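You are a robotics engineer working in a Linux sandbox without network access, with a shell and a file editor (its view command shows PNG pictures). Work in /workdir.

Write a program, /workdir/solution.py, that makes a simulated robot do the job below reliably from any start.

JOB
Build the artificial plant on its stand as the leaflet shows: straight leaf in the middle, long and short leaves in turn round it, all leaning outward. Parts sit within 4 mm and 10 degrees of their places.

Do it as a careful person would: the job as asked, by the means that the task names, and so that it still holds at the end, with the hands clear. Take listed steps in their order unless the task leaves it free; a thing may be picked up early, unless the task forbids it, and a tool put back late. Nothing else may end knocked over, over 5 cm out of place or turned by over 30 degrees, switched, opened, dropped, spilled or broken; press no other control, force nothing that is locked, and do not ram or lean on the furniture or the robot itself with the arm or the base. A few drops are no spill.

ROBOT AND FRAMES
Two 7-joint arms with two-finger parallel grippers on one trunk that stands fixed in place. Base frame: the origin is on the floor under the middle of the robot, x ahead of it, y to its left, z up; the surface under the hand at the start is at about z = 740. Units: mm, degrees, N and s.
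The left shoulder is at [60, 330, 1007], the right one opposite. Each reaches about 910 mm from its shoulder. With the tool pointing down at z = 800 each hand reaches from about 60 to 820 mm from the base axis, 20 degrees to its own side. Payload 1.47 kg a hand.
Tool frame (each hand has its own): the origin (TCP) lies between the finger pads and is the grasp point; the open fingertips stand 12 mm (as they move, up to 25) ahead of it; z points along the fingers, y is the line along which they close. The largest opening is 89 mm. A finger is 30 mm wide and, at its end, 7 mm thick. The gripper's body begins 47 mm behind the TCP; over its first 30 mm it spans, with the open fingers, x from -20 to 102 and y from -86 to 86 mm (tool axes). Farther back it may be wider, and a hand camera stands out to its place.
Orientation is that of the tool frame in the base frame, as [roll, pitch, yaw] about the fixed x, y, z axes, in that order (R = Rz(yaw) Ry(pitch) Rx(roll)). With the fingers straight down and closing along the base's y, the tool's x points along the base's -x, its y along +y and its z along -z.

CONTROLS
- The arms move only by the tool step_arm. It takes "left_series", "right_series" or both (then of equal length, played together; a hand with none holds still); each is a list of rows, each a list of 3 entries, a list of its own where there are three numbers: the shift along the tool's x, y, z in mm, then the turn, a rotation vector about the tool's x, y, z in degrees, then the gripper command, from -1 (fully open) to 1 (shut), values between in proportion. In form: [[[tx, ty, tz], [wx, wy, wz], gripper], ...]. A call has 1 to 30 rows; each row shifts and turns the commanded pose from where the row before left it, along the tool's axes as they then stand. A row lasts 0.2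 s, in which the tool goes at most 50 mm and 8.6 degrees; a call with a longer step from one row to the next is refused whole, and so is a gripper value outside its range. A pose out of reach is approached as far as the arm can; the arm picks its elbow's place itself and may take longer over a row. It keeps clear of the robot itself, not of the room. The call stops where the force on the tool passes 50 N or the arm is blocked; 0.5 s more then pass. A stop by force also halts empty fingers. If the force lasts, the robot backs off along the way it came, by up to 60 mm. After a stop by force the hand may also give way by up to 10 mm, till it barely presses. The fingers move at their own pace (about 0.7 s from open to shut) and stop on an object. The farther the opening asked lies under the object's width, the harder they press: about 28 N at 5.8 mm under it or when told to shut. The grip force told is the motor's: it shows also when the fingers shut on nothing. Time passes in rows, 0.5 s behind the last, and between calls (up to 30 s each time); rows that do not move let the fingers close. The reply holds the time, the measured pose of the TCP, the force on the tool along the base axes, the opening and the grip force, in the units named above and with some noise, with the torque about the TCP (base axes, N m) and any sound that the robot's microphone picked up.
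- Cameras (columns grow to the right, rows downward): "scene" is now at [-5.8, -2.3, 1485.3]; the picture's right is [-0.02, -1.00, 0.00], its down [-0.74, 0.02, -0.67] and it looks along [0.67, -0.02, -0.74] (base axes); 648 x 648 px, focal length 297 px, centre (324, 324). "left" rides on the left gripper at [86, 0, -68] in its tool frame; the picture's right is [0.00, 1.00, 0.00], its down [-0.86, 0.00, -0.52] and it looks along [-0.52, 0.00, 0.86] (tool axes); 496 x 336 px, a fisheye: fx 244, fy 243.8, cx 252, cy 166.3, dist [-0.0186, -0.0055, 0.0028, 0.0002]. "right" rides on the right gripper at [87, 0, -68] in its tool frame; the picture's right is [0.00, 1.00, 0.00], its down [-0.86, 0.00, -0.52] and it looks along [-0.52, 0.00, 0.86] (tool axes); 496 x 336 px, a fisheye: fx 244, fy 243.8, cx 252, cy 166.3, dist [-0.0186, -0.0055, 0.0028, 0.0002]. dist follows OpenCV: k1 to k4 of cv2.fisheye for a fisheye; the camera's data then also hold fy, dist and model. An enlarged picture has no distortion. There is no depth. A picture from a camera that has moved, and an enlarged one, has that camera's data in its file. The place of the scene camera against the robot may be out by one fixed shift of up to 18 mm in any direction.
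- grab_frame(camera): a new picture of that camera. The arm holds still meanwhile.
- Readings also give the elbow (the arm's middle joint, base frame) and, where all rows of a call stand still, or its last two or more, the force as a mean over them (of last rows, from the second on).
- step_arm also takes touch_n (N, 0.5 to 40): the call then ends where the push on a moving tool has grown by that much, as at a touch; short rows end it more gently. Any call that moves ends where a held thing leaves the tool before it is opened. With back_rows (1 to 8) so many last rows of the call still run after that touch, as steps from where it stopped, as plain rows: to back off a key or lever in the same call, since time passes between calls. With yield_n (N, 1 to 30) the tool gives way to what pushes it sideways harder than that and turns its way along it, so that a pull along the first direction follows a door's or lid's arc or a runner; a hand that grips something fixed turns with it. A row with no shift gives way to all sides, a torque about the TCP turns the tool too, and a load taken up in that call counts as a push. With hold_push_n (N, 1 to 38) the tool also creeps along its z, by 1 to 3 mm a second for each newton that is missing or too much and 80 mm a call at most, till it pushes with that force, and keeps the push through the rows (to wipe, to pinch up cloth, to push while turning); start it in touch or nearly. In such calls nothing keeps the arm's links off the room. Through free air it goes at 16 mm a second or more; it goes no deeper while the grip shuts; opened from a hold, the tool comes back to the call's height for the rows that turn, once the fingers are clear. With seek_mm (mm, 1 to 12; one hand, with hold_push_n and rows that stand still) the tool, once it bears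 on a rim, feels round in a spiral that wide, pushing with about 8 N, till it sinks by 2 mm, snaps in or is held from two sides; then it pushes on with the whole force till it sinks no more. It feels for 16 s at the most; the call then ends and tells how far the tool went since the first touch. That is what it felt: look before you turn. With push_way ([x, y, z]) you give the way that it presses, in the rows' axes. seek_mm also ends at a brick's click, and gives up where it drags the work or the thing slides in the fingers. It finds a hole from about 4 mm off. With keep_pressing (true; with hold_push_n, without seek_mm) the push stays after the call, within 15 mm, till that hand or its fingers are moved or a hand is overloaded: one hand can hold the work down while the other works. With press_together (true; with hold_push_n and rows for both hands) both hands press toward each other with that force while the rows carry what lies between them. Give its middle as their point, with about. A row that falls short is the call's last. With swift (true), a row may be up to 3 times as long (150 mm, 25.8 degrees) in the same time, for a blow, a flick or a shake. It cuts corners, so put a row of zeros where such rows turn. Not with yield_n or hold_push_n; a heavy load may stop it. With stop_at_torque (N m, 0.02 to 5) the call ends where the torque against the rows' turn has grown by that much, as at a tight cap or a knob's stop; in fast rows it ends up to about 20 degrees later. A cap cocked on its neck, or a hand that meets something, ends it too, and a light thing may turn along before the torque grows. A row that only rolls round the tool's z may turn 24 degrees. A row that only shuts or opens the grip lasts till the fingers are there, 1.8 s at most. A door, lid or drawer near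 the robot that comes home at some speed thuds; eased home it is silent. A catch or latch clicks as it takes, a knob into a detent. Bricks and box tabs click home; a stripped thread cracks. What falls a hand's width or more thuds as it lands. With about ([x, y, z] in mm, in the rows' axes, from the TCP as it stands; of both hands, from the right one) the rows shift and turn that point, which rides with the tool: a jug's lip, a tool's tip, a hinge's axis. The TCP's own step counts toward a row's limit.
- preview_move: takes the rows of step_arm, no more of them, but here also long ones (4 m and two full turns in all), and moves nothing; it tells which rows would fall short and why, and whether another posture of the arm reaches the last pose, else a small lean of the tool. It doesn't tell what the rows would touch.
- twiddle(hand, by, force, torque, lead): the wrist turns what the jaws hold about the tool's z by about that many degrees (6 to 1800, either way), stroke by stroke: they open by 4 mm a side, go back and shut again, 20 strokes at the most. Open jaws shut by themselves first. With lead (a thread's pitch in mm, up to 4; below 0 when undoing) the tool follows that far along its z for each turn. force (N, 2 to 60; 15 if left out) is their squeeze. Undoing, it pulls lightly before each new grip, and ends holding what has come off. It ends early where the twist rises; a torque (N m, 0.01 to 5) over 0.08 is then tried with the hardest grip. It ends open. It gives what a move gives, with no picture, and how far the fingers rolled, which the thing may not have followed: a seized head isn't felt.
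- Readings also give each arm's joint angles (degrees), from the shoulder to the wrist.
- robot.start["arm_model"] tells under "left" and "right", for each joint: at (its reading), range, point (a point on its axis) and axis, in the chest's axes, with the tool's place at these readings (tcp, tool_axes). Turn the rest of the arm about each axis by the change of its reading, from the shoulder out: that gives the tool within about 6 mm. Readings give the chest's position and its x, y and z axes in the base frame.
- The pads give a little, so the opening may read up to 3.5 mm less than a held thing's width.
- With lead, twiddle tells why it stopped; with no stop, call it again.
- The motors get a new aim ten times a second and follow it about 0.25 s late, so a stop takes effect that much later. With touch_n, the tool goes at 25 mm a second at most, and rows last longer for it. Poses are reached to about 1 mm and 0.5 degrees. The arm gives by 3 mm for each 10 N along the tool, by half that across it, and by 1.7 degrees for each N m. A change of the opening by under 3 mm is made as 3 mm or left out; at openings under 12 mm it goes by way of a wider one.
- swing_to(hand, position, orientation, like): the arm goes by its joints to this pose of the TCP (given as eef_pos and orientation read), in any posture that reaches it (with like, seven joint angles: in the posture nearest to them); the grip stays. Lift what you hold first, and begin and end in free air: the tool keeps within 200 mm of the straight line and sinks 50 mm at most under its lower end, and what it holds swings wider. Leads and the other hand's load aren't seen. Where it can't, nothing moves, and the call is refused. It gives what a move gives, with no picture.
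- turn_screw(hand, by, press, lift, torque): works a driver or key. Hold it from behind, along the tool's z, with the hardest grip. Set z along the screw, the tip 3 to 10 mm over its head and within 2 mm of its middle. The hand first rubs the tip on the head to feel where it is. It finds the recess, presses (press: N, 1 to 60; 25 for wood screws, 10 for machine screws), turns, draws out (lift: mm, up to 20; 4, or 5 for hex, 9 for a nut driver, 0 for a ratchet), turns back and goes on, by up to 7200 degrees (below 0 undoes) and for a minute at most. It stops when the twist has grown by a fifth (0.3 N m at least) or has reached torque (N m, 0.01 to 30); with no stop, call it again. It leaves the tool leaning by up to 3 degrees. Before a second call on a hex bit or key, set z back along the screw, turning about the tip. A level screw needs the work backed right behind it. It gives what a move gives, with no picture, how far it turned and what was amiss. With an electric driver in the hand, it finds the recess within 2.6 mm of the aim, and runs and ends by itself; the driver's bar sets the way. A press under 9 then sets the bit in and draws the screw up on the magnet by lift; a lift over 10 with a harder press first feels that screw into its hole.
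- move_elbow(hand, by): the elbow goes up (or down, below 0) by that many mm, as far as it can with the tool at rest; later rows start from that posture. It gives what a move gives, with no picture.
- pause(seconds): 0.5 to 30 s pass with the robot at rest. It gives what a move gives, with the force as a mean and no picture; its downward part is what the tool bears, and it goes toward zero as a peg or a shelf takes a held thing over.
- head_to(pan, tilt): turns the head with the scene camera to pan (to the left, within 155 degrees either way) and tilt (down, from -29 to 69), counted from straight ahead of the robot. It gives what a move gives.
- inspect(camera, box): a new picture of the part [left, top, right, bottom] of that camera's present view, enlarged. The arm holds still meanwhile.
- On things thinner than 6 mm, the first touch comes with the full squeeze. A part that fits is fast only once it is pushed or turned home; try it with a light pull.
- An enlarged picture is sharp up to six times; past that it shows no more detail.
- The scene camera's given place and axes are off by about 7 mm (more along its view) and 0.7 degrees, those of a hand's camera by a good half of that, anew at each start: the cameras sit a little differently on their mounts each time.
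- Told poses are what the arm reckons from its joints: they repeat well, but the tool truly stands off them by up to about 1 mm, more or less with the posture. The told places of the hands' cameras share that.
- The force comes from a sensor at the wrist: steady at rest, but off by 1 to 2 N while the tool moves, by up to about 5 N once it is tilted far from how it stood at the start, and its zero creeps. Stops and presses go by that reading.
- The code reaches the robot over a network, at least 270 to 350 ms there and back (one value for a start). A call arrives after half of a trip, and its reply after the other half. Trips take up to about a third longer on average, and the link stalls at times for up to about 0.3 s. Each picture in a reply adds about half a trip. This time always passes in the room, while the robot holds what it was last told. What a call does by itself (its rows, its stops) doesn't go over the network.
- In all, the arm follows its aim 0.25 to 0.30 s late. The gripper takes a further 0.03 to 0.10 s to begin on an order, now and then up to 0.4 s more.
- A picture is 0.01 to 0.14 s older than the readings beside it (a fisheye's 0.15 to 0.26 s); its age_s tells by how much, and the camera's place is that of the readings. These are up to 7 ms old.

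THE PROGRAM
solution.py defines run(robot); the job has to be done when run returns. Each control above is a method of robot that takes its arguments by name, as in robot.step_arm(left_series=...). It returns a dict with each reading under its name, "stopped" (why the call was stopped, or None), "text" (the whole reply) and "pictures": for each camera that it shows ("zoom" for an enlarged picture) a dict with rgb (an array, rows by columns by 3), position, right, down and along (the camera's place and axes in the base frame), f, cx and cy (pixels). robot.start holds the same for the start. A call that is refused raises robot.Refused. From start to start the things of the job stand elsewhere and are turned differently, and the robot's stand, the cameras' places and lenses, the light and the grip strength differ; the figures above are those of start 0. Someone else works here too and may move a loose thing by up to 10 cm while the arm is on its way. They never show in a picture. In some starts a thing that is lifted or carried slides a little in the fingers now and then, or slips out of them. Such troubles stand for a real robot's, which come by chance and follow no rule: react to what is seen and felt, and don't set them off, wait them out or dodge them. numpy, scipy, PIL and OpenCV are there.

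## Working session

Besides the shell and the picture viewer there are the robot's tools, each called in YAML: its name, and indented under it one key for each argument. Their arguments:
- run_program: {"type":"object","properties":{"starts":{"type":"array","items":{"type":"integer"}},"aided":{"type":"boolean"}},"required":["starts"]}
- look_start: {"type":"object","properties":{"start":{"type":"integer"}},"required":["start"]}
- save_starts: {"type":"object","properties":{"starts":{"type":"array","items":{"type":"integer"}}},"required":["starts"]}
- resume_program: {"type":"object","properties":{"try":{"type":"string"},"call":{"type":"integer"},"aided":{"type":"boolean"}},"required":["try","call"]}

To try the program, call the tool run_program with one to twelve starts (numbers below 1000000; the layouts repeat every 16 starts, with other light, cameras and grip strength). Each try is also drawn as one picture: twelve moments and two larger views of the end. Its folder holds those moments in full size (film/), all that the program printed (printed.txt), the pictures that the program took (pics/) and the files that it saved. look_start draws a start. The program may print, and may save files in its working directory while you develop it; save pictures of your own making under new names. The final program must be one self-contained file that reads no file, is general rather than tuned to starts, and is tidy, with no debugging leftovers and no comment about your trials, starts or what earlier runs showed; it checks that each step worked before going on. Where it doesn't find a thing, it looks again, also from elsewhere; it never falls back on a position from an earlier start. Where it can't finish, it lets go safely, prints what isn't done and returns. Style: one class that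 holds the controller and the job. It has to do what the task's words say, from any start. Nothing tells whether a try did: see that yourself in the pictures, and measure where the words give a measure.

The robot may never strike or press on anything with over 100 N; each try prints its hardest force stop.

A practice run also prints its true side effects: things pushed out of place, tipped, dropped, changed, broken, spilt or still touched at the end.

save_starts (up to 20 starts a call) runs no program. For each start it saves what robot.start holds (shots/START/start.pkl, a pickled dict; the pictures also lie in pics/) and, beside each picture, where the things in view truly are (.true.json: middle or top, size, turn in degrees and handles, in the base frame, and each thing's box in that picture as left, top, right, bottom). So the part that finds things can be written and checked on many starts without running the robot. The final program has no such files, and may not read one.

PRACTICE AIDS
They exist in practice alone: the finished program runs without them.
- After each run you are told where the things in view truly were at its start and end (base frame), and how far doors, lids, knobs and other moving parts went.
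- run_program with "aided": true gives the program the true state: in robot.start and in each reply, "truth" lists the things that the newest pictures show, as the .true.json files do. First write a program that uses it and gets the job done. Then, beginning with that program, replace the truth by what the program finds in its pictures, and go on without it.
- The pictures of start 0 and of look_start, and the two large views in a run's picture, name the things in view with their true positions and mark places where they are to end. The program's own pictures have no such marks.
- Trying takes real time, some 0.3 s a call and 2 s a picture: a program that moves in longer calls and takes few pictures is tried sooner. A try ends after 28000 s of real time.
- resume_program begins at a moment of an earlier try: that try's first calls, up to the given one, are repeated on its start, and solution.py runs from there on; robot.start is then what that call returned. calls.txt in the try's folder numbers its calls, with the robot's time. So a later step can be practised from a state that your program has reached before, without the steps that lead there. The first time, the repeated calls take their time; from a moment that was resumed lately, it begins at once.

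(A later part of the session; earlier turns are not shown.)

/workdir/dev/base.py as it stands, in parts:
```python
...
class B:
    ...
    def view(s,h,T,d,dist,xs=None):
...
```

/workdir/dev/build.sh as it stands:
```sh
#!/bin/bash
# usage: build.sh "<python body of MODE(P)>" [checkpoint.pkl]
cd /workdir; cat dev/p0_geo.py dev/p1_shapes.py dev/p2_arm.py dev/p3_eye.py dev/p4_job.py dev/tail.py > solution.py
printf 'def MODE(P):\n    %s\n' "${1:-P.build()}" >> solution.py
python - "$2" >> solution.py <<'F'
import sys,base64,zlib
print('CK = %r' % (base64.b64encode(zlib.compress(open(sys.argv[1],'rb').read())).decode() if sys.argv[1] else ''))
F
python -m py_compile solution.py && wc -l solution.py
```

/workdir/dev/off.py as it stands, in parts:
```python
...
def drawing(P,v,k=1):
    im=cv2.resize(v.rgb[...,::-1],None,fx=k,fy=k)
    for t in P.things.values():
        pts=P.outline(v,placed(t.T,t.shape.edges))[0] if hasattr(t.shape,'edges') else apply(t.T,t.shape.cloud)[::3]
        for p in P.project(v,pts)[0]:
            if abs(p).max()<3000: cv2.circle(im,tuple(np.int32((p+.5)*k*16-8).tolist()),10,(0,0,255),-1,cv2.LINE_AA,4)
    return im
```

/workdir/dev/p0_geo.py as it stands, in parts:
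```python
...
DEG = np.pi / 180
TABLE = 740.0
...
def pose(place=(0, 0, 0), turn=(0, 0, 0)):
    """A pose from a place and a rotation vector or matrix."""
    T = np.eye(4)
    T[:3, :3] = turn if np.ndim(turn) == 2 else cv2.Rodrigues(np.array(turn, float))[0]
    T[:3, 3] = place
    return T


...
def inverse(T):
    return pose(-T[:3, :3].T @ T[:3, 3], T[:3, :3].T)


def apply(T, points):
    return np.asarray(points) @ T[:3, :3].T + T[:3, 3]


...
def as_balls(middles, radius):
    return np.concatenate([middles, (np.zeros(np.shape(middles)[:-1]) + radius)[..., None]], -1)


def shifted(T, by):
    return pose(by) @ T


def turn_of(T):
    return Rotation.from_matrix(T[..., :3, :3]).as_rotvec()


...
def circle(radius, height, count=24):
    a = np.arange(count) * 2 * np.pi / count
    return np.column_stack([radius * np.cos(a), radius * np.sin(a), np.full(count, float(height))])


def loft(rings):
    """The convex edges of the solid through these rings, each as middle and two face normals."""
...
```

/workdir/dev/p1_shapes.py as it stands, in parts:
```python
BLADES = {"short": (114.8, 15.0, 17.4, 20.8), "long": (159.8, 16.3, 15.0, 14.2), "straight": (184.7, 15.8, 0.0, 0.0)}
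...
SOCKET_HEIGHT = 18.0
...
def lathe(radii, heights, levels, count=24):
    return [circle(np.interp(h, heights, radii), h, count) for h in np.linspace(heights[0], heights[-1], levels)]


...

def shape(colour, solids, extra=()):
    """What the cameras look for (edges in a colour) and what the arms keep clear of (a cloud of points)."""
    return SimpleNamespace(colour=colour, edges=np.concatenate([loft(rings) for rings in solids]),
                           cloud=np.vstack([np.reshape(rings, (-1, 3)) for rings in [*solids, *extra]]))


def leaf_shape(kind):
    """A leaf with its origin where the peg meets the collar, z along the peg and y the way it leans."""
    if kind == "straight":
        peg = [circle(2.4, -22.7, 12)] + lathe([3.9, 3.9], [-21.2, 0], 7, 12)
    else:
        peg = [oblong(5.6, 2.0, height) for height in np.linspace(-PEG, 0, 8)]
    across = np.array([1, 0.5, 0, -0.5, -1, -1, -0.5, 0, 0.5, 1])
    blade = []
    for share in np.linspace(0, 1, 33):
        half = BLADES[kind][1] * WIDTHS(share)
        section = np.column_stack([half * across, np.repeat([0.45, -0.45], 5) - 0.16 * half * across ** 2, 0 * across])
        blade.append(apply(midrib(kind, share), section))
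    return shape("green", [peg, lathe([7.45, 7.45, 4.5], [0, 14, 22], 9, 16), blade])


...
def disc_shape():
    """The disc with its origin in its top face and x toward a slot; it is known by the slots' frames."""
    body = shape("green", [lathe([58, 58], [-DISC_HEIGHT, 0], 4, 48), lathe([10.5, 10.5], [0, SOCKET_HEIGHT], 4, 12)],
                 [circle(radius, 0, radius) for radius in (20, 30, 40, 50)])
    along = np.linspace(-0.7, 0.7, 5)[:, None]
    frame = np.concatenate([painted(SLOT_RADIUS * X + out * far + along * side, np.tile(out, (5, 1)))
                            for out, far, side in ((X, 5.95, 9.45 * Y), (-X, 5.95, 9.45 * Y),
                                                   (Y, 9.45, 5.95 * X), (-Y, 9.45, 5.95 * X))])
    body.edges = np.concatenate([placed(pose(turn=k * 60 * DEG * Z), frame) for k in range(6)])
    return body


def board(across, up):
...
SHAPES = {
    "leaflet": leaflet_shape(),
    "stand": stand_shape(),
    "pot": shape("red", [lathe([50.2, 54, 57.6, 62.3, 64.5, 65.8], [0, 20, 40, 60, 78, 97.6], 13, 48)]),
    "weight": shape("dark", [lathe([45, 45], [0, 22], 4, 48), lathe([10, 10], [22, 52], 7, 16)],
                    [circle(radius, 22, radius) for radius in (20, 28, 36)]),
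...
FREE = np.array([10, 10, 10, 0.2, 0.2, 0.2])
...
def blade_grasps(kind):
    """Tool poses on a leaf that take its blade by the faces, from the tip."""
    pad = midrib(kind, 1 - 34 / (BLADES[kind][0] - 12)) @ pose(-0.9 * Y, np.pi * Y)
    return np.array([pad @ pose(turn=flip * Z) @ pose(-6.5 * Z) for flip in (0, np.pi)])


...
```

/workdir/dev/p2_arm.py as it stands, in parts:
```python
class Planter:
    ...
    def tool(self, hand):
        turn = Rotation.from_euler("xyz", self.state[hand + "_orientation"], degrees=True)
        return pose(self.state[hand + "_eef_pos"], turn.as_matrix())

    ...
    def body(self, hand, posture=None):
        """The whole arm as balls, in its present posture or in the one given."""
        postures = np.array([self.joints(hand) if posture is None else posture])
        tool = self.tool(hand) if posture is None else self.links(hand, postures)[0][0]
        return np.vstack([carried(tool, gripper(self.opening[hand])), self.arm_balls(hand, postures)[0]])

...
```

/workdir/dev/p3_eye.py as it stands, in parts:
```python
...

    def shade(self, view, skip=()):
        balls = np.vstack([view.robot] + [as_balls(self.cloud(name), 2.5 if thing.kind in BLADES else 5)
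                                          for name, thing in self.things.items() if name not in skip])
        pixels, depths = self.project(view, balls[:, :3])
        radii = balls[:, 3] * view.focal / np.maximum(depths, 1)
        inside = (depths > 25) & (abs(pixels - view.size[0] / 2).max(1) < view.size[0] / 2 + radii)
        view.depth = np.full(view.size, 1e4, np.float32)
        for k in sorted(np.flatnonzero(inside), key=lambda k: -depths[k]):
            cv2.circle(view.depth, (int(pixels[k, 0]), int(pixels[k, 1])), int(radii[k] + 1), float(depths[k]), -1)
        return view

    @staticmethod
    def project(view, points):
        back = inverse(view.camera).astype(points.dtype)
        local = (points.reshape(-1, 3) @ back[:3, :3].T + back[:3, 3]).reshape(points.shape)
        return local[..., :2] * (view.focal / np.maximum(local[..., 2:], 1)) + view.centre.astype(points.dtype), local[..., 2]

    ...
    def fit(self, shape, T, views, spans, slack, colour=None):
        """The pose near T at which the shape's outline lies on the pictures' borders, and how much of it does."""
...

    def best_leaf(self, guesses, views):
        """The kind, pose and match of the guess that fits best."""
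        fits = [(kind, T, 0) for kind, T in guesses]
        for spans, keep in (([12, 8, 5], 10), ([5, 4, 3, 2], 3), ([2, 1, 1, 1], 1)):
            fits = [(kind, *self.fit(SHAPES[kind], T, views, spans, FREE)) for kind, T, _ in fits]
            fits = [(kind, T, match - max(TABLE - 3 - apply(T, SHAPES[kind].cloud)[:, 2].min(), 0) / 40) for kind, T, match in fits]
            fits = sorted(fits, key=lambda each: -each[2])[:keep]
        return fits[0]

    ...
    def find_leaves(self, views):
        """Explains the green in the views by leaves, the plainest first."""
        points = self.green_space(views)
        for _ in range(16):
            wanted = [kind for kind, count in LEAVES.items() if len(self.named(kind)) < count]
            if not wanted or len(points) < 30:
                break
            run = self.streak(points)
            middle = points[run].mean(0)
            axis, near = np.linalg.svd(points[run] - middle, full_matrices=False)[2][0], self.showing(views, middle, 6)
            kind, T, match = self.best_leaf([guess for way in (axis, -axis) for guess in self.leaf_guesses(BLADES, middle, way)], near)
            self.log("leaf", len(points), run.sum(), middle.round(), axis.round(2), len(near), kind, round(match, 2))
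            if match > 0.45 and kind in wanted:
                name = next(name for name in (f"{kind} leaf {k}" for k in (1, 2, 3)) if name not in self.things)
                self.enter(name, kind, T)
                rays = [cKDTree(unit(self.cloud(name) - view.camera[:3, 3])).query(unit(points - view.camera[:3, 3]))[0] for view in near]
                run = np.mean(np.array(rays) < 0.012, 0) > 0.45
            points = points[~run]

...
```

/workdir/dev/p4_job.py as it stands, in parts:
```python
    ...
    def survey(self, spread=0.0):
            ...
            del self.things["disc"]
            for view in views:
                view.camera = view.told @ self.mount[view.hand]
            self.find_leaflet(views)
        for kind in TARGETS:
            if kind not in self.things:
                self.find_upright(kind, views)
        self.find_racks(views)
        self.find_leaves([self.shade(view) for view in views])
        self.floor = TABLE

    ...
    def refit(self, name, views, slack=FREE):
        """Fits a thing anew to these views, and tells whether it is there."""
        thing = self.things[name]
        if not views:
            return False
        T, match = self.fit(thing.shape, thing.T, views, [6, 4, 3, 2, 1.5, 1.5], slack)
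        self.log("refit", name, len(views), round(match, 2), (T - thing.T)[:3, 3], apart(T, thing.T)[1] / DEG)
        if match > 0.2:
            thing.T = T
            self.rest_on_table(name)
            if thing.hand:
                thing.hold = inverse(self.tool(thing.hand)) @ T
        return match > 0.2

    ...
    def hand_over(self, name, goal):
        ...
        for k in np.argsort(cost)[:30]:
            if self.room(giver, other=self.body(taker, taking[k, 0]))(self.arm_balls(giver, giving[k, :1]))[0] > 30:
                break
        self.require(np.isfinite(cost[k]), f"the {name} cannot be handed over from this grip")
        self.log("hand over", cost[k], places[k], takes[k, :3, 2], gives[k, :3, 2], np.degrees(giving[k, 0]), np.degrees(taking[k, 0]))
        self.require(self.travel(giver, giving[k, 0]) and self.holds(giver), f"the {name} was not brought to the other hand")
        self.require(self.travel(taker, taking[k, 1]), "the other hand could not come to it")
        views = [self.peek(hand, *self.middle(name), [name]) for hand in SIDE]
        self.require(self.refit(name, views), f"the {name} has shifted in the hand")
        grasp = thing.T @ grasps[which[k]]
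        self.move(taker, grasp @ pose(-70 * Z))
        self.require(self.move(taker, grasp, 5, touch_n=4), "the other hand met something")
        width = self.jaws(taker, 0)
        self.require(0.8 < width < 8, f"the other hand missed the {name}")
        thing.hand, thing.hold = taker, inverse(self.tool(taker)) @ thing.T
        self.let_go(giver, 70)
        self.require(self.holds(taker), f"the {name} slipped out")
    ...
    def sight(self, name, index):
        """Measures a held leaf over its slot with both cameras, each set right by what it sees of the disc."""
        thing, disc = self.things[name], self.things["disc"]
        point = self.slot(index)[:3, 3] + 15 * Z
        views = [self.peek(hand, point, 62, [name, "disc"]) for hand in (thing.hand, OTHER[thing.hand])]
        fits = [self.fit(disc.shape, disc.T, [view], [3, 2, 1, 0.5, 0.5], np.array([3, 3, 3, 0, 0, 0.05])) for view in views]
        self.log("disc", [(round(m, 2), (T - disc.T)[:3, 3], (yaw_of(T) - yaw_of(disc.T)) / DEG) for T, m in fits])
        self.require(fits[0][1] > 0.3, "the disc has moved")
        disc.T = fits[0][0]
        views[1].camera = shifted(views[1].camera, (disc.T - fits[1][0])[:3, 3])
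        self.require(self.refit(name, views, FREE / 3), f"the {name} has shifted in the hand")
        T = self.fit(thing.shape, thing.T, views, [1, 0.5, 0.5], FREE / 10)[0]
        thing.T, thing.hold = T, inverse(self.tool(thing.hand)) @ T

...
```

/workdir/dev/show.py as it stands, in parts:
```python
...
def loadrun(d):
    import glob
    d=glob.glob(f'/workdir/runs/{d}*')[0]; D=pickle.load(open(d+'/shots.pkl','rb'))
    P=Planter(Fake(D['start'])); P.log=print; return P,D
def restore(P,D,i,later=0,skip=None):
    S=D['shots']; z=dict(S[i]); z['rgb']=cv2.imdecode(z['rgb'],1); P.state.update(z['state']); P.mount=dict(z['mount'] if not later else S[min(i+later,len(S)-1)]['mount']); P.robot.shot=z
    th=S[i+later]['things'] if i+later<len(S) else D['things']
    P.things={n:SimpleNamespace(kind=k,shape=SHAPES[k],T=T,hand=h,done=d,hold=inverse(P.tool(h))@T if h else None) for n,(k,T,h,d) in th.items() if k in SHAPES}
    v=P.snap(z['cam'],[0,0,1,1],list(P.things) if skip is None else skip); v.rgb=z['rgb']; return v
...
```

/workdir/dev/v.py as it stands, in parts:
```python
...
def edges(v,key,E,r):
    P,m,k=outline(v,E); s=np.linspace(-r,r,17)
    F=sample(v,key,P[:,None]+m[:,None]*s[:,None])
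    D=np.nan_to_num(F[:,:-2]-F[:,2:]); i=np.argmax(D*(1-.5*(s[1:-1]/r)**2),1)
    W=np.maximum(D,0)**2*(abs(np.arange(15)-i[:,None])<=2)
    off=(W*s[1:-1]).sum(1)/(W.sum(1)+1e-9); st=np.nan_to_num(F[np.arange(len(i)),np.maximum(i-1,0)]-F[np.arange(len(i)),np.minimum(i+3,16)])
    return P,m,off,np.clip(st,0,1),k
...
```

```bash
cd /workdir/dev; ./lg 012 | cut -c1-220 | head -90; ./lg 012 all | tail -50 | cut -c1-170
```

```text
== survey [] @ 0
leaflet 7.61
disc [0.44 0.09 0.09 0.11 0.07 0.20 0.10 0.09]
== calibrate [330] @ 35
calibrate 8 0.64 [472.1 -95.3 765.1] [-0. -0. 57.3] [[[ 2.3 -1.1 7. ] [-0.1 -0.1 0.1]] [[-0.2 4.4 3. ] [-0.2 -0.2 -0.3]]]
leaflet 7.87
disc [0.58 0.05 0.05 0.06 0.04 0.09 0.05 0.05]
pot [0.69 0.05 0.01 0.01 0.04 0.01 0.03 0.01]
weight [0.58 0.00 0.06 0.09 0.11 0.14 0.09 0.08]
stand [0.49 0.13 0.15 0.10 0.11 0.08 0.16 0.05]
leaf 19740 1774 [ 667. -101. 752.] [0.1 1. 0. ] 6 long 0.54
leaf 17417 1625 [ 620. -310. 753.] [0.2 1. 0.1] 6 straight 0.55
leaf 15053 2108 [ 812. -249. 763.] [-1. 0.1 0.2] 6 long 0.61
leaf 11274 1439 [658. 394. 754.] [ 0.3 0.9 -0.1] 6 short 0.78
leaf 7858 1299 [695. 382. 752.] [ 0.1 1. -0. ] 6 short 0.75
leaf 5839 1122 [734. 194. 751.] [ 1. -0.2 0. ] 6 short 0.69
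leaf 4633 1884 [ 768. -161. 844.] [0.1 0. 1. ] 6 long 0.56
== place_stand [] @ 61
site [353. 30. 740.]
== take [stand] @ 61
refit stand 1 0.43 [0.5 1.8 0. ] 0.05
grasp stand right 0.20 24 [-0. -0. -1.] [ 40.7 33.6 0. 90. -0. 56.4 -74.3]
refit stand 1 0.39 [-1.6 -2.2 0. ] 0.01
refit stand 2 0.40 [1.5 0.8 0. ] 0.05
== stack [pot] @ 85
== take [pot] @ 85
refit pot 1 0.63 [0.2 0.3 0. ] 0.60
grasp pot left 0.16 24 [-0.1 0. -1. ] [ -2.7 19.8 0. 102.9 -0.3 61.3 86.3]
refit pot 1 0.59 [ 0.5 -1.3 0. ] 0.03
refit pot 2 0.48 [ 4.5 -3.2 0.5] 2.51
above 4.00
refit pot 2 0.52 [ 2. -0.7 2.2] 1.38
== stack [weight] @ 110
== take [weight] @ 110
refit weight 1 0.42 [1.1 0.1 0. ] 1.37
grasp weight left 0.22 40 [-0. 0. -1.] [-23.9 27.2 0. 100.1 0. 52.7 4.2]
refit weight 1 0.41 [-1. -0.6 0. ] 0.07
refit weight 2 0.21 [ 0.7 1.5 -0.8] 2.81
above -0.08
refit weight 2 0.31 [-1.1 1.2 2.3] 3.44
== stack [disc] @ 137
== take [disc] @ 137
refit disc 1 0.84 [-0.5 0.4 0. ] 0.06
grasp disc left 0.21 38 [ 0. 0. -1.] [46. 29.9 0. 95.5 0. 54.6 2. ]
refit disc 1 0.86 [0.6 0.7 0. ] 0.00
refit disc 2 0.58 [-0.4 -0.8 -0.2] 0.48
above -0.52
refit disc 2 0.88 [ 0.4 0.9 -1.7] 0.16
== calibrate [220] @ 163
calibrate 8 0.58 [356.8 30. 867.8] [-0. -0. 57.3] [[[ 2.4 -1.6 7.2] [-0.1 -0.2 0.1]] [[-0.2 4.7 3.2] [-0.1 -0.2 -0.3]]]
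== plant [short 1] @ 182
== take [short leaf 1] @ 182
refit short leaf 1 2 0.64 [0.2 0.5 1. ] 0.28
grasp short leaf 1 left 0.37 29.00 [-0.1 -0.2 -1. ] [-5.8 34.5 0. 91.3 10.8 59.5 58.3]
refit short leaf 1 1 0.60 [0.8 1.1 0. ] 0.07
== hand_over [short leaf 1] @ 195
hand over 2.13 [652.2 -37.3 926.8] [ 0.2 0.9 -0.4] [ 0.2 -0.2 -1. ] [ 22.4 29.6 0. 88.9 11.1 48.3 -79.9] [ 11.6 30.3 0. 100.1 82.4 57.8 -45.1]
refit short leaf 1 2 0.49 [-0.2 -0.2 -0.9] 1.74
== insert [short leaf 1 1] @ 208
disc [[0.63 [-0.6 -0.5 -0.3] -0.01] [0.73 [ 0.3 0.4 -0.3] -0.05]]
refit short leaf 1 2 0.16 [1.6 0.3 1.4] 7.84
TROUBLE the short leaf 1 has shifted in the hand
Traceback (most recent call last):
 File "solution.py", line 1258, in run
 MODE(P)
 ~~~~^^^
 File "solution.py", line 1264, in MODE
 P.build()
 ~~~~~~~^^
 File "solution.py", line 1198, in build
 self.plant(kind, index)
 ~~~~~~~~~~^^^^^^^^^^^^^
 File "solution.py", line 1243, in call
 return getattr(Planter, name)(self, *a, **k)
 ~~~~~~~~~~~~~~~~~~~~~~^^^^^^^^^^^^^^^
 File "solution.py", line 1189, in plant
 self.insert(name, index)
 ~~~~~~~~~~~^^^^^^^^^^^^^
 File "solution.py", line 1243, in call
 return getattr(Planter, name)(self, *a, **k)
 ~~~~~~~~~~~~~~~~~~~~~~^^^^^^^^^^^^^^^
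 File "solution.py", line 1169, in insert
 self.sight(name, index)
 ~~~~~~~~~~^^^^^^^^^^^^^
 File "solution.py", line 1155, in sight
 self.require(self.refit(name, views, FREE / 3), f"the {name} has shifted in the hand")
 ~~~~~~~~~~~~^^^^^^^^^^^^^^^^^^^^^^^^^^^^^^^^^^^^^^^^^^^^^^^^^^^^^^^^^^^^^^^^^^^^^^^^^^
 File "solution.py", line 1237, in require
 super().require(c, t)
 ~~~~~~~~~~~~~~~^^^^^^
refit short leaf 1 2 0.49 [-0.2 -0.2 -0.9] 1.74
 #203 step r 1 [ 645.6 -101.4 955.1] [ -6 26 13 102 71 61 -41] w 26.0 F [ 0. 0. -0.4] off 1.70 0.36 
 #204 step r 15 T [654.8 -38.4 924.4] [ -1 32 16 99 74 53 -42] w 26.0 F [-0.4 0. -0.1] off 1.86 0.43 
 #205 step r 1 [654.4 -38. 924.7] [ -1 32 16 99 74 53 -42] w 4.4 F [-0.9 0.3 0.7] 
 #206 step l 1 [660.6 54.3 919.8] [ 22 30 0 89 11 48 -80] w 30.8 F [-0.4 -0.5 -0.2] 
 #207 step l 5 [649.4 70.1 986.9] [ 21 23 0 87 10 56 -79] w 30.8 F [-0.3 -0.6 -0.2] off 0.44 0.00 
 #208 step l 21 [ 329.4 500.1 1150.5] [ -6 -30 -18 113 -9 96 -22] w 30.8 F [-0.3 0.1 0.1] off 0.79 0.41 
== insert [short leaf 1 1] @ 208
 #209 step r 23 [ 404.6 50.6 1049.9] [ 39 35 3 54 13 117 93] w 4.4 F [-0.2 -0.1 -0.8] off 1.72 0.43 
 #210 step r 2 [ 408.4 66.2 1044.8] [ 46 36 0 53 5 114 103] w 4.4 F [-0.4 0.1 -0.5] off 1.37 0.22 
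 #211 step r 3 [408.3 65.8 989.9] [ 46 33 0 66 5 104 102] w 4.4 F [-0.1 -0.1 -0.2] off 1.08 0.10 
 #212 step l 18 [462.1 172.8 992.5] [ 11 9 -14 112 45 94 -66] w 30.8 F [-0.2 0.1 -0.4] off 0.69 0.15 
 #213 shot 63 left
 #214 shot 64 right
 #215 shot 65 left
disc [[0.63 [-0.6 -0.5 -0.3] -0.01] [0.73 [ 0.3 0.4 -0.3] -0.05]]
refit short leaf 1 2 0.16 [1.6 0.3 1.4] 7.84
TROUBLE the short leaf 1 has shifted in the hand
Traceback (most recent call last):
 File "solution.py", line 1258, in run
 MODE(P)
 ~~~~^^^
 File "solution.py", line 1264, in MODE
 P.build()
 ~~~~~~~^^
 File "solution.py", line 1198, in build
 self.plant(kind, index)
 ~~~~~~~~~~^^^^^^^^^^^^^
 File "solution.py", line 1243, in call
 return getattr(Planter, name)(self, *a, **k)
 ~~~~~~~~~~~~~~~~~~~~~~^^^^^^^^^^^^^^^
 File "solution.py", line 1189, in plant
 self.insert(name, index)
 ~~~~~~~~~~~^^^^^^^^^^^^^
 File "solution.py", line 1243, in call
 return getattr(Planter, name)(self, *a, **k)
 ~~~~~~~~~~~~~~~~~~~~~~^^^^^^^^^^^^^^^
 File "solution.py", line 1169, in insert
 self.sight(name, index)
 ~~~~~~~~~~^^^^^^^^^^^^^
 File "solution.py", line 1155, in sight
 self.require(self.refit(name, views, FREE / 3), f"the {name} has shifted in the hand")
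 ~~~~~~~~~~~~^^^^^^^^^^^^^^^^^^^^^^^^^^^^^^^^^^^^^^^^^^^^^^^^^^^^^^^^^^^^^^^^^^^^^^^^^^
 File "solution.py", line 1237, in require
 super().require(c, t)
 ~~~~~~~~~~~~~~~^^^^^^
 File "solution.py", line 923, in require
 raise RuntimeError(trouble)
RuntimeError: the short leaf 1 has shifted in the hand
real 298.93 cpu 26.65 sim 545.50 calls 215
```

```bash
cd /workdir/dev; export OMP_NUM_THREADS=1 OPENBLAS_NUM_THREADS=1; python show.py 012 61++,62+,63,64,65,64r 496 3
```

```text
(no output)
```

View /tmp/s.png

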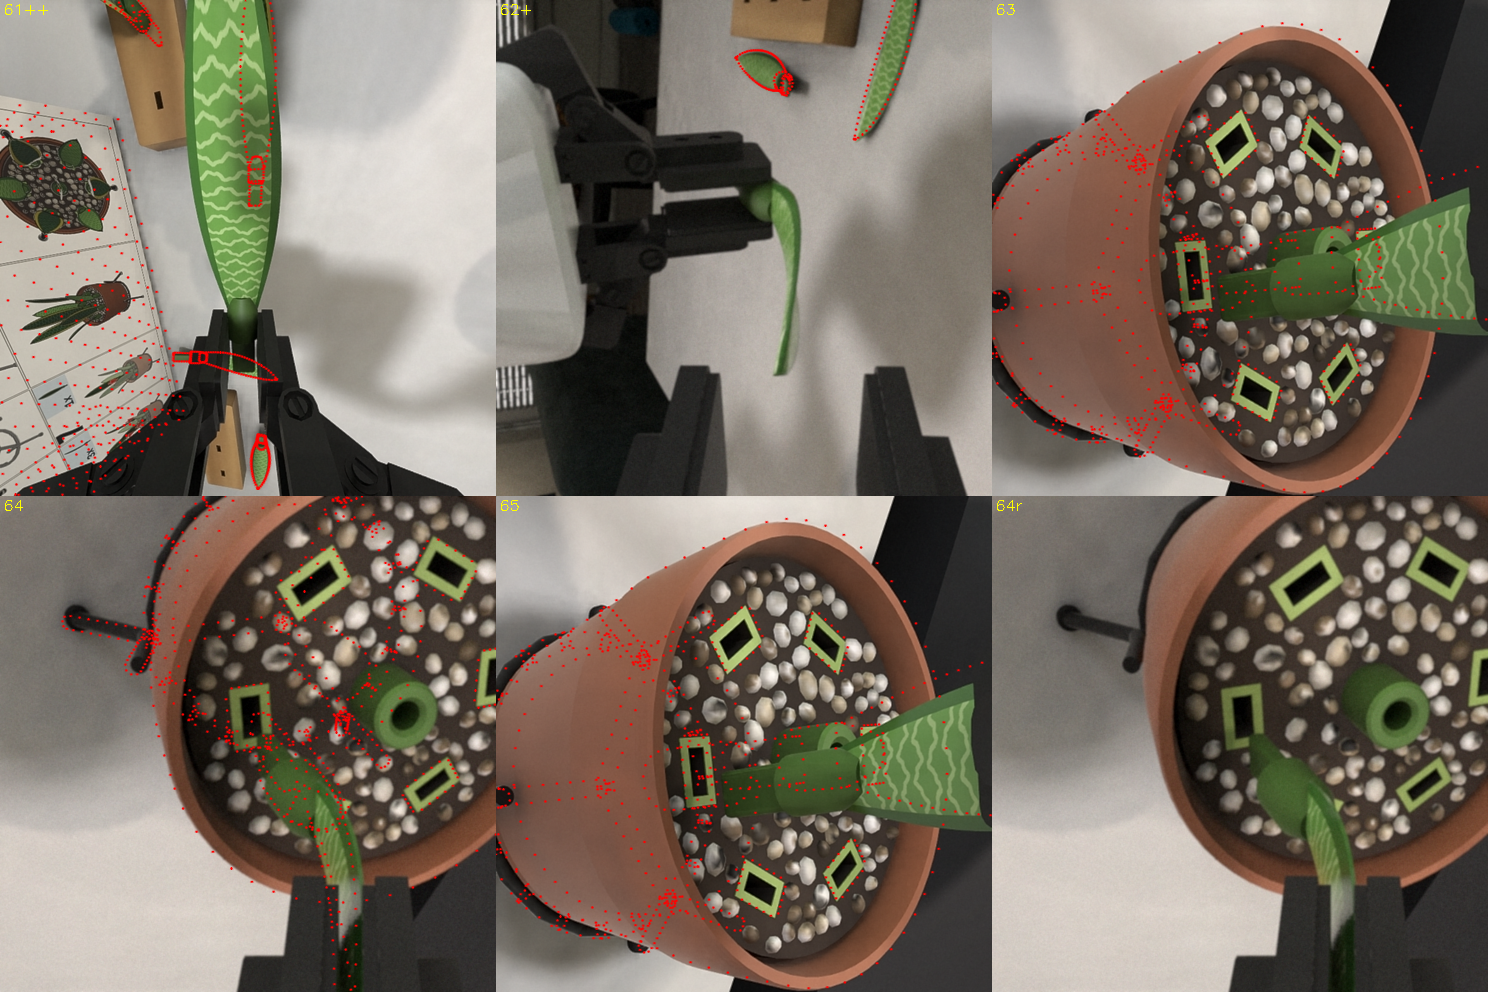

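```bash
cd /workdir/dev; export OMP_NUM_THREADS=1 OPENBLAS_NUM_THREADS=1; cat > /tmp/a.py <<'E'
exec(open('/workdir/dev/show.py').read())
P,D=loadrun('012'); n='short leaf 1'
V=[restore(P,D,i) for i in(64,65)]; t=P.things[n]
print('hold',t.hold[:3,3],turn_of(inverse(blade_grasps('short')[0])@inverse(t.hold))/DEG,turn_of(inverse(blade_grasps('short')[1])@inverse(t.hold))/DEG)
T=t.T
for sp in([12,12,10,8,8,6,4,3,2,1,1,.5,.5],):
    T,m=P.fit(t.shape,T,V,sp,FREE); d=inverse(t.T)@T; print(m,d[:3,3],turn_of(d)/DEG)
g=inverse(T)@P.tool('right'); print(g, blade_grasps('short'))
t.T=T
W=[restore(P,D,i) for i in(61,62)]; P.things[n].T=inverse(np.eye(4))@P.things[n].T
ims=[]
T2,m=P.fit(t.shape,P.things[n].T,W,[6,4,3,2,1,1,.5],FREE); P.things={n:P.things[n]}; P.things[n].T=T2; print(m)
ims=[drawing(P,v) for v in W]; P.things[n].T=T; ims+=[drawing(P,v) for v in V]
cv2.imwrite('/tmp/s.png',np.hstack(ims))
E
python /tmp/a.py
```

```text
hold [ -0.2 -15.   88.2] [   0.1   -0.  -179.8] [0.  0.  0.2]
0.3474024634984067 [-6.2 -2.  -3.4] [-0.   3.3 -4.7]
[[ 1.   0.   0.1 -0.8]
 [ 0.1 -0.9 -0.4 23.9]
 [ 0.1  0.4 -0.9 90.4]
 [ 0.   0.   0.   1. ]] [[[-1.   0.   0.  -0. ]
  [-0.   0.9 -0.4 22.8]
  [-0.  -0.4 -0.9 87.1]
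  [ 0.   0.   0.   1. ]]

 [[ 1.   0.   0.  -0. ]
  [ 0.  -0.9 -0.4 22.8]
  [ 0.   0.4 -0.9 87.1]
  [ 0.   0.   0.   1. ]]]
0.4285487009050379
```

View /tmp/s.png

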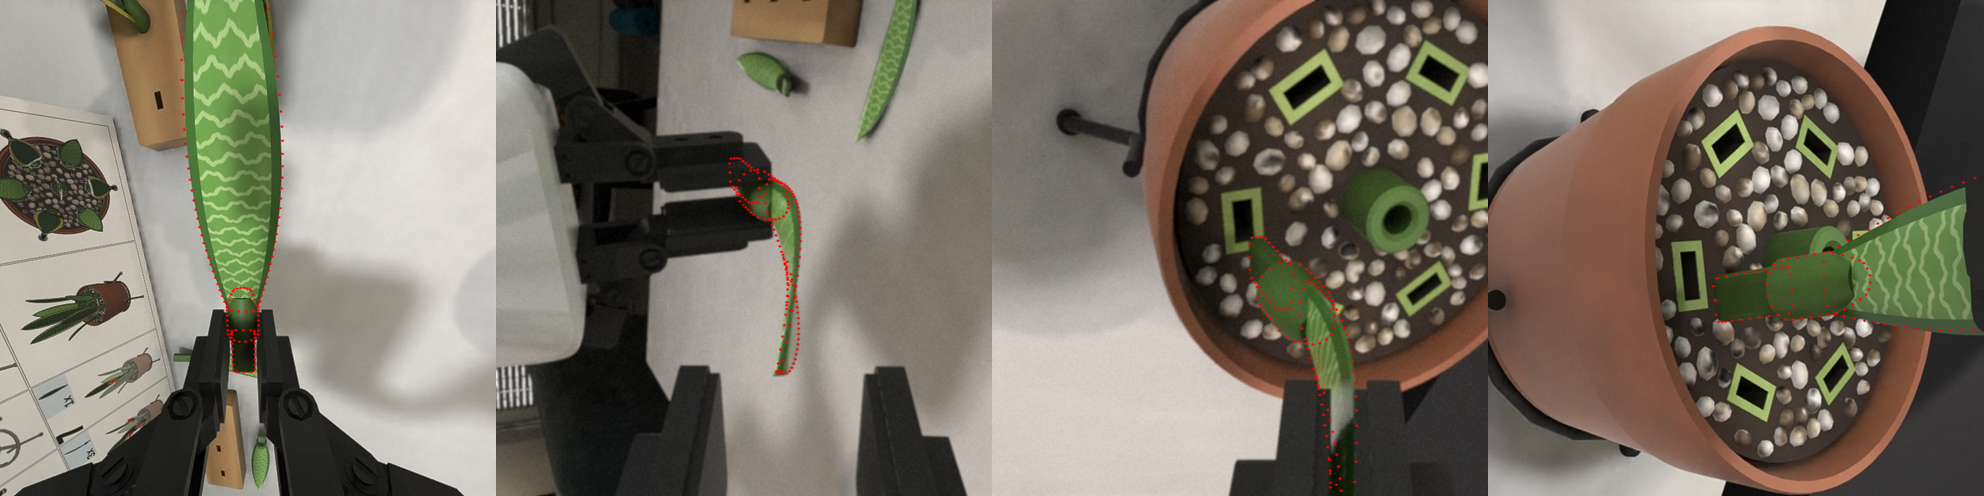

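```bash
cd /workdir/dev; cat > ed.py <<'E'
def sub(f,a,b,n=1):
    f='/workdir/dev/'+f; s=open(f).read(); assert s.count(a)>=1,(f,a); open(f,'w').write(s.replace(a,b) if n==0 else s.replace(a,b,n))
def put(f,name,text):
    """replace method or function `name` by text"""
    import re
    f='/workdir/dev/'+f; s=open(f).read()
    m=re.search(r'^( *)(@staticmethod\n *)?def %s\('%name,s,re.M); assert m,name
    ind=m.group(1); e=re.compile(r'\n\n+(?= {0,%d}\S)'%len(ind)).search(s,m.end())
    end=e.start() if e else len(s.rstrip('\n'))
    if text.strip(): s=s[:m.start()]+text.strip('\n')+s[end:]
    else: s=s[:m.start()].rstrip('\n')+s[end:]
    open(f,'w').write(s)
def after(f,name,text):
    import re
    g='/workdir/dev/'+f; s=open(g).read()
    m=re.search(r'^( *)(@staticmethod\n *)?def %s\('%name,s,re.M); assert m,name
    ind=m.group(1); e=re.compile(r'\n\n+(?= {0,%d}\S)'%len(ind)).search(s,m.end())
    end=e.start() if e else len(s.rstrip('\n'))
    open(g,'w').write(s[:end]+('\n\n' if ind else '\n\n\n')+text.strip('\n')+s[end:])
E
python - <<'E'
exec(open('ed.py').read())
put('p1_shapes.py','shape','''
def shape(colour, solids, extra=()):
    """What the cameras look for (edges in a colour) and what the arms keep clear of (a cloud of points)."""
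    return SimpleNamespace(colour=colour, edges=np.concatenate([loft(rings) for rings in solids]), green=np.zeros((0, 3)),
                           cloud=np.vstack([np.reshape(rings, (-1, 3)) for rings in [*solids, *extra]]))
''')
sub('p1_shapes.py','''    return shape("green", [peg, lathe([7.45, 7.45, 4.5], [0, 14, 22], 9, 16), blade])
''','''    body = shape("green", [peg, lathe([7.45, 7.45, 4.5], [0, 14, 22], 9, 16), blade])
    body.green = np.vstack([body.cloud[:-330], np.concatenate([(np.array(blade)[:, :4] + np.array(blade)[:, 1:5]) / 2,
                                                               np.array(blade)[:, :5]], 1).reshape(-1, 3)])
    return body
''')
sub('p1_shapes.py','''for k in range(6)])
    return body
''','''for k in range(6)])
    body.green = np.vstack([body.edges[:, 0], *lathe([9, 9], [0, SOCKET_HEIGHT], 6, 16)])
    return body
''')
put('p3_eye.py','shade','''
    def shade(self, view, skip=()):
        """Notes in a view how near the robot and the other things come, and blots out the green of other things."""
        others = {name: thing for name, thing in self.things.items() if name not in skip[:1]}
        solid = [as_balls(self.cloud(name), 2.5 if thing.kind in BLADES else 5) for name, thing in others.items() if name not in skip]
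        green = [as_balls(apply(thing.T, thing.shape.green), 2.2) for thing in others.values() if thing.kind in (*BLADES, "disc")]
        view.depth = np.full(view.size, 1e4, np.float32)
        for balls, share in ((np.vstack([view.robot, *solid]), 1), (np.vstack([np.zeros((0, 4)), *green]), 0)):
            pixels, depths = self.project(view, balls[:, :3])
            radii = balls[:, 3] * view.focal / np.maximum(depths, 1)
            inside = (depths > 25) & (abs(pixels - view.size[0] / 2).max(1) < view.size[0] / 2 + radii)
            for k in sorted(np.flatnonzero(inside), key=lambda k: -depths[k]):
                cv2.circle(view.depth, (int(pixels[k, 0]), int(pixels[k, 1])), int(radii[k] + 1), float(share * depths[k]), -1)
        return view
''')
E
python - <<'E'
exec(open('/workdir/dev/ed.py').read())
# simpler: one argument, the name of the thing looked for
put('p3_eye.py','shade','''
    def shade(self, view, names):
        """Notes in a view how near the robot and all but the named things come, and blots out the green of those things."""
        others = {name: thing for name, thing in self.things.items() if name not in names}
        solid = [as_balls(self.cloud(name), 2.5 if thing.kind in BLADES else 5) for name, thing in others.items()]
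        green = [as_balls(apply(thing.T, thing.shape.green), 2.2) for thing in others.values() if thing.kind in (*BLADES, "disc")]
        view.depth = np.full(view.size, 1e4, np.float32)
        for balls, share in ((np.vstack([view.robot, *solid]), 1), (np.vstack([np.zeros((0, 4)), *green]), 0)):
            pixels, depths = self.project(view, balls[:, :3])
            radii = balls[:, 3] * view.focal / np.maximum(depths, 1)
            inside = (depths > 25) & (abs(pixels - view.size[0] / 2).max(1) < view.size[0] / 2 + radii)
            for k in sorted(np.flatnonzero(inside), key=lambda k: -depths[k]):
                cv2.circle(view.depth, (int(pixels[k, 0]), int(pixels[k, 1])), int(radii[k] + 1), float(share * depths[k]), -1)
        return view
''')
sub('p4_job.py','self.shade(view) for','self.shade(view, ()) for')
put('p3_eye.py','best_leaf','''
    def best_fit(self, guesses, views, slack=FREE):
        """The kind, pose and match of the guess that fits best."""
        fits = [(kind, T, 0) for kind, T in guesses]
        for spans, keep in (([12, 8, 5], 10), ([5, 4, 3, 2], 3), ([2, 1.5, 1.5, 1.5], 1)):
            fits = [(kind, *self.fit(SHAPES[kind], T, views, spans, slack)) for kind, T, _ in fits]
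            fits = [(kind, T, match - max(TABLE - 3 - apply(T, SHAPES[kind].cloud)[:, 2].min(), 0) / 40) for kind, T, match in fits]
            fits = sorted(fits, key=lambda each: -each[2])[:keep]
        return fits[0]
''')
sub('p3_eye.py','self.best_leaf(','self.best_fit(')
sub('p4_job.py','''        T, match = self.fit(thing.shape, thing.T, views, [6, 4, 3, 2, 1.5, 1.5], slack)
''','''        views = [self.shade(view, [name]) for view in views]
        middle = self.middle(name)[0]
        guesses = [shifted(pose(turn=change[3:]) @ shifted(thing.T, -middle), middle + change[:3])
                   for change in self.random.normal(size=(12, 6)) * slack / 2.5]
        T, match = max(self.fit(thing.shape, thing.T, views, [4, 3, 2, 1.5, 1.5], slack),
                       self.best_fit([(thing.kind, T) for T in guesses], views, slack)[1:], key=lambda each: each[1])
''')
sub('p4_job.py','''[self.fit(disc.shape, disc.T, [view], [3''','''[self.fit(disc.shape, disc.T, [self.shade(view, ["disc"])], [3''')
sub('p4_job.py','self.refit(name, views, FREE / 3), f"the {name} has shifted','self.refit(name, views), f"the {name} has shifted')
E
./build.sh 'n="short leaf 1"; t=P.things[n]; P.move("right", facing([560,-50,1100],[0,0.3,-1],P.tool("right")[:3,0]))
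    for rep in range(2):
        V=[P.peek("right",*P.middle(n),[n])]
        for k in range(5): V+=P.look("left",P.middle(n)[0],75,[n],[heading(a)-.5*Z for a in range(6)],170,earlier=V[1:])
        P.refit(n,V); P.log(t.hold)
        P.park("left"); P.robot.pause(seconds=10)
    P.insert(n,1)' ../runs/012_start15/ck208.pkl
```

```text
1282 solution.pyTraceback (most recent call last):
  File "<stdin>", line 2, in <module>
FileNotFoundError: [Errno 2] No such file or directory: '../runs/012_start15/ck208.pkl'
```

resume_program:
  try: "012_start15"
  call: 208
  aided: true

```text
start 15: the program crashed; ended at 532 s after 0 calls; force stops 0; side effects: ap leaf1 is still touched; picture: runs/013_start15/film.png
truly, at the start (base frame, mm): three-legged plant stand middle [517.0, 102.0, 774.0], turned 145.0 degrees; clay pot middle [528.0, 357.0, 789.0], turned -94.0 degrees; cement weight middle [585.0, 563.0, 766.0], turned -91.0 degrees; pebble disc middle [472.0, -95.0, 761.0], turned 61.0 degrees; long leaf middle [670.0, -100.0, 748.0], turned 176.0 degrees; short leaf middle [659.0, 391.0, 751.0], turned -20.0 degrees; long leaf middle [772.0, -161.0, 836.0], turned 92.0 degrees; short leaf middle [697.0, 378.0, 751.0], turned -7.0 degrees; long leaf middle [811.0, -250.0, 762.0], turned 91.0 degrees; short leaf middle [735.0, 197.0, 751.0], turned 76.0 degrees; straight leaf middle [622.0, -311.0, 745.0], turned -9.0 degrees; long leaf rack middle [758.0, -189.0, 754.0], turned -88.0 degrees; short leaf rack middle [755.0, 335.0, 754.0], turned -90.0 degrees
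truly, at the end (base frame, mm): three-legged plant stand middle [364.0, 37.0, 774.0], turned 125.0 degrees; clay pot middle [356.0, 31.0, 830.0], turned -121.0 degrees; cement weight middle [355.0, 31.0, 813.0], turned 150.0 degrees; pebble disc middle [356.0, 30.0, 864.0], turned 65.0 degrees; long leaf middle [670.0, -100.0, 748.0], turned 176.0 degrees; short leaf middle [658.0, 3.0, 916.0], turned 176.0 degrees; long leaf middle [772.0, -161.0, 836.0], turned 92.0 degrees; short leaf middle [697.0, 378.0, 751.0], turned -7.0 degrees; long leaf middle [811.0, -250.0, 762.0], turned 91.0 degrees; short leaf middle [735.0, 197.0, 751.0], turned 76.0 degrees; straight leaf middle [622.0, -311.0, 745.0], turned -9.0 degrees; long leaf rack middle [758.0, -189.0, 754.0], turned -88.0 degrees; plant leaflet middle [919.0, 100.0, 873.0], turned -90.0 degrees; short leaf rack middle [755.0, 335.0, 754.0], turned -90.0 degrees
Traceback (most recent call last):
  File "solution.py", line 1261, in run
    if CK:
       ^^
NameError: name 'CK' is not defined
```

```bash
cd /workdir/dev; ls ../runs/012_start15 | tr '\n' ' '; ./build.sh 'n="short leaf 1"; t=P.things[n]; P.move("right", facing([560,-50,1100],[0,0.3,-1],P.tool("right")[:3,0]))
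    for rep in range(2):
        V=[P.peek("right",*P.middle(n),[n])]
        for k in range(5): V+=P.look("left",P.middle(n)[0],75,[n],[heading(a)-.5*Z for a in range(6)],170,earlier=V[1:])
        P.refit(n,V); P.log(t.hold)
        P.park("left"); P.robot.pause(seconds=10)
    P.insert(n,1)' runs/012_start15/ck208.pkl; ls -la ../solution.py
```

```text
calls.txt ck0.pkl ck110.pkl ck137.pkl ck163.pkl ck182.pkl ck195.pkl ck208.pkl ck35.pkl ck61.pkl ck85.pkl film film.png log.txt pics printed.txt shots.pkl solution.py 1283 solution.py
-rw-r--r-- 1 agent agent 370728 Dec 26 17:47 ../solution.py
```

resume_program:
  try: "012_start15"
  call: 208
  aided: true

```text
start 15: the program ran to its end; ended at 707 s after 65 calls; force stops 0; side effects: none; picture: runs/014_start15/film.png
truly, at the start (base frame, mm): three-legged plant stand middle [517.0, 102.0, 774.0], turned 145.0 degrees; clay pot middle [528.0, 357.0, 789.0], turned -94.0 degrees; cement weight middle [585.0, 563.0, 766.0], turned -91.0 degrees; pebble disc middle [472.0, -95.0, 761.0], turned 61.0 degrees; long leaf middle [670.0, -100.0, 748.0], turned 176.0 degrees; short leaf middle [659.0, 391.0, 751.0], turned -20.0 degrees; long leaf middle [772.0, -161.0, 836.0], turned 92.0 degrees; short leaf middle [697.0, 378.0, 751.0], turned -7.0 degrees; long leaf middle [811.0, -250.0, 762.0], turned 91.0 degrees; short leaf middle [735.0, 197.0, 751.0], turned 76.0 degrees; straight leaf middle [622.0, -311.0, 745.0], turned -9.0 degrees; long leaf rack middle [758.0, -189.0, 754.0], turned -88.0 degrees; short leaf rack middle [755.0, 335.0, 754.0], turned -90.0 degrees
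truly, at the end (base frame, mm): three-legged plant stand middle [364.0, 37.0, 774.0], turned 125.0 degrees; clay pot middle [356.0, 31.0, 830.0], turned -121.0 degrees; cement weight middle [355.0, 31.0, 813.0], turned 150.0 degrees; pebble disc middle [357.0, 30.0, 864.0], turned 65.0 degrees; long leaf middle [670.0, -100.0, 748.0], turned 176.0 degrees; short leaf middle [404.0, 64.0, 914.0], turned 125.0 degrees; long leaf middle [772.0, -161.0, 836.0], turned 92.0 degrees; short leaf middle [697.0, 378.0, 751.0], turned -7.0 degrees; long leaf middle [811.0, -250.0, 762.0], turned 91.0 degrees; short leaf middle [735.0, 197.0, 751.0], turned 76.0 degrees; straight leaf middle [622.0, -311.0, 745.0], turned -9.0 degrees
```

```bash
cd /workdir/dev; export OMP_NUM_THREADS=1 OPENBLAS_NUM_THREADS=1; ./lg 014 | cut -c1-200; ./lg 014 all | tail -22 | cut -c1-170; python show.py 014 0++++++,1+++++,2++++,3+++,4++,5+ 496 3
```

```text
refit short leaf 1 6 0.42 [ 0.7 0.1 -0.9] 1.42
[[ 1. 0. -0. 0.5]
 [ 0. -0.9 0.4 -14.9]
 [ -0. -0.4 -0.9 89.2]
 [ 0. 0. 0. 1. ]]
refit short leaf 1 6 0.43 [-0.3 -0.1 -0.2] 1.05
[[ 1. 0. -0. 0.2]
 [ 0. -0.9 0.4 -14.7]
 [ -0. -0.4 -0.9 89.3]
 [ 0. 0. 0. 1. ]]
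== insert [short leaf 1 1] @ 248
disc [[0.73 [-0.7 -0.5 -0.3] -0.05] [0.81 [ 0.4 0.5 -0.1] 0.01]]
refit short leaf 1 2 0.48 [-5.2 5. -1. ] 5.09
error [-87. -3.6 -15.4] [-0.9 3.4 -3.8]
disc [[0.73 [-0. -0.2 0. ] 0.01] [0.80 [1.2 1. 0.1] 0.05]]
refit short leaf 1 2 0.49 [-0.4 0.2 0.7] 1.26
error [-5.4 11.1 9.6] [-0.7 -0. -1. ]
disc [[0.74 [ 0.2 -0.1 0.3] -0.03] [0.81 [1.2 1.2 0.2] 0.04]]
refit short leaf 1 2 0.46 [ 0.8 -0.5 0.1] 0.30
error [-1.3 7.7 -4.6] [-0. 0.1 -0.1]
disc [[0.73 [-0.1 0.1 0.1] 0.00] [0.81 [ 1. 1.3 -0.1] 0.07]]
refit short leaf 1 2 0.45 [-0.3 0.1 -0. ] 0.23
error [-1.7 7.9 -3.5] [-0.1 0.1 -0.3]
inserted [-0.4 0.4 22.5]
refit short leaf 1 2 0.50 [ 2.1 2.3 -0.7] 4.47
real 122.48 cpu 7.46 sim 706.70 calls 273
disc [[0.74 [ 0.2 -0.1 0.3] -0.03] [0.81 [1.2 1.2 0.2] 0.04]]
refit short leaf 1 2 0.46 [ 0.8 -0.5 0.1] 0.30
error [-1.3 7.7 -4.6] [-0. 0.1 -0.1]
 #261 step r 1 [408.7 65.4 990.4] [ 46 33 4 66 -1 104 100] w 4.4 F [-0.1 -0.2 -0.4] off 1.15 0.08 
 #262 shot 19 right
 #263 shot 20 left
disc [[0.73 [-0.1 0.1 0.1] 0.00] [0.81 [ 1. 1.3 -0.1] 0.07]]
refit short leaf 1 2 0.45 [-0.3 0.1 -0. ] 0.23
error [-1.7 7.9 -3.5] [-0.1 0.1 -0.3]
 #264 step r 1 [408.7 65.4 990.4] [ 46 33 4 66 -1 104 100] w 4.4 F [-0.1 0. -0.5] off 1.05 0.35 
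 #265 step r 30 T [408.4 65.6 978.2] [ 46 33 4 68 -1 102 100] w 4.4 F [-0.3 0. -0.4] stopped in row 16 (right hand): the force on the tool changed by as much as was asked
inserted [-0.4 0.4 22.5]
 #266 step r 1 [408.4 65.6 978.2] [ 46 33 4 68 -1 102 100] w 20.0 F [-0.2 -0.1 -0.3] 
 #267 step r 6 [ 427.6 83.5 1040. ] [ 47 53 3 24 -1 126 100] w 20.0 F [ 0.2 0. -0.1] off 7.98 0.22 SHORT
 #268 step l 20 [ 329.4 499.9 1151.7] [-28 -28 -3 113 -1 95 -30] w 30.8 F [-0.5 -0.4 0. ] off 1.81 0.24 
 #269 step r 26 [ 327.8 -499.2 1150.1] [ -5 -31 -18 113 -9 96 -21] w 20.0 F [-0.2 0.1 -0.1] off 2.34 0.41 
 #270 step l 14 [ 438.6 181.1 1102.5] [ -2 -15 1 117 39 86 -65] w 30.8 F [ 0.1 0. -0.6] off 1.70 0.31 
 #271 shot 21 left
 #272 step l 18 [ 397. 1.8 1126.5] [ 26 13 26 74 -10 107 -105] w 30.8 F [-0.4 0.2 0.6] off 1.33 0.36 
 #273 shot 22 left
refit short leaf 1 2 0.50 [ 2.1 2.3 -0.7] 4.47
real 122.48 cpu 7.46 sim 706.70 calls 273Traceback (most recent call last):
  File "/workdir/dev/show.py", line 13, in <module>
    P,D=loadrun(sys.argv[1]); W=int(sys.argv[3]) if len(sys.argv)>3 else 496; nc=int(sys.argv[4]) if len(sys.argv)>4 else 4; ims=[]
        ~~~~~~~^^^^^^^^^^^^^
  File "/workdir/dev/show.py", line 6, in loadrun
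    P=Planter(Fake(D['start'])); P.log=print; return P,D
  File "/tmp/joined.py", line 312, in __init__
    self.white = {hand: self.table_colour(self.state["pictures"][hand]["rgb"]) for hand in SIDE}
                                          ~~~~~~~~~~~~~~~~~~~~~~^^^^^^
KeyError: 'left'
```

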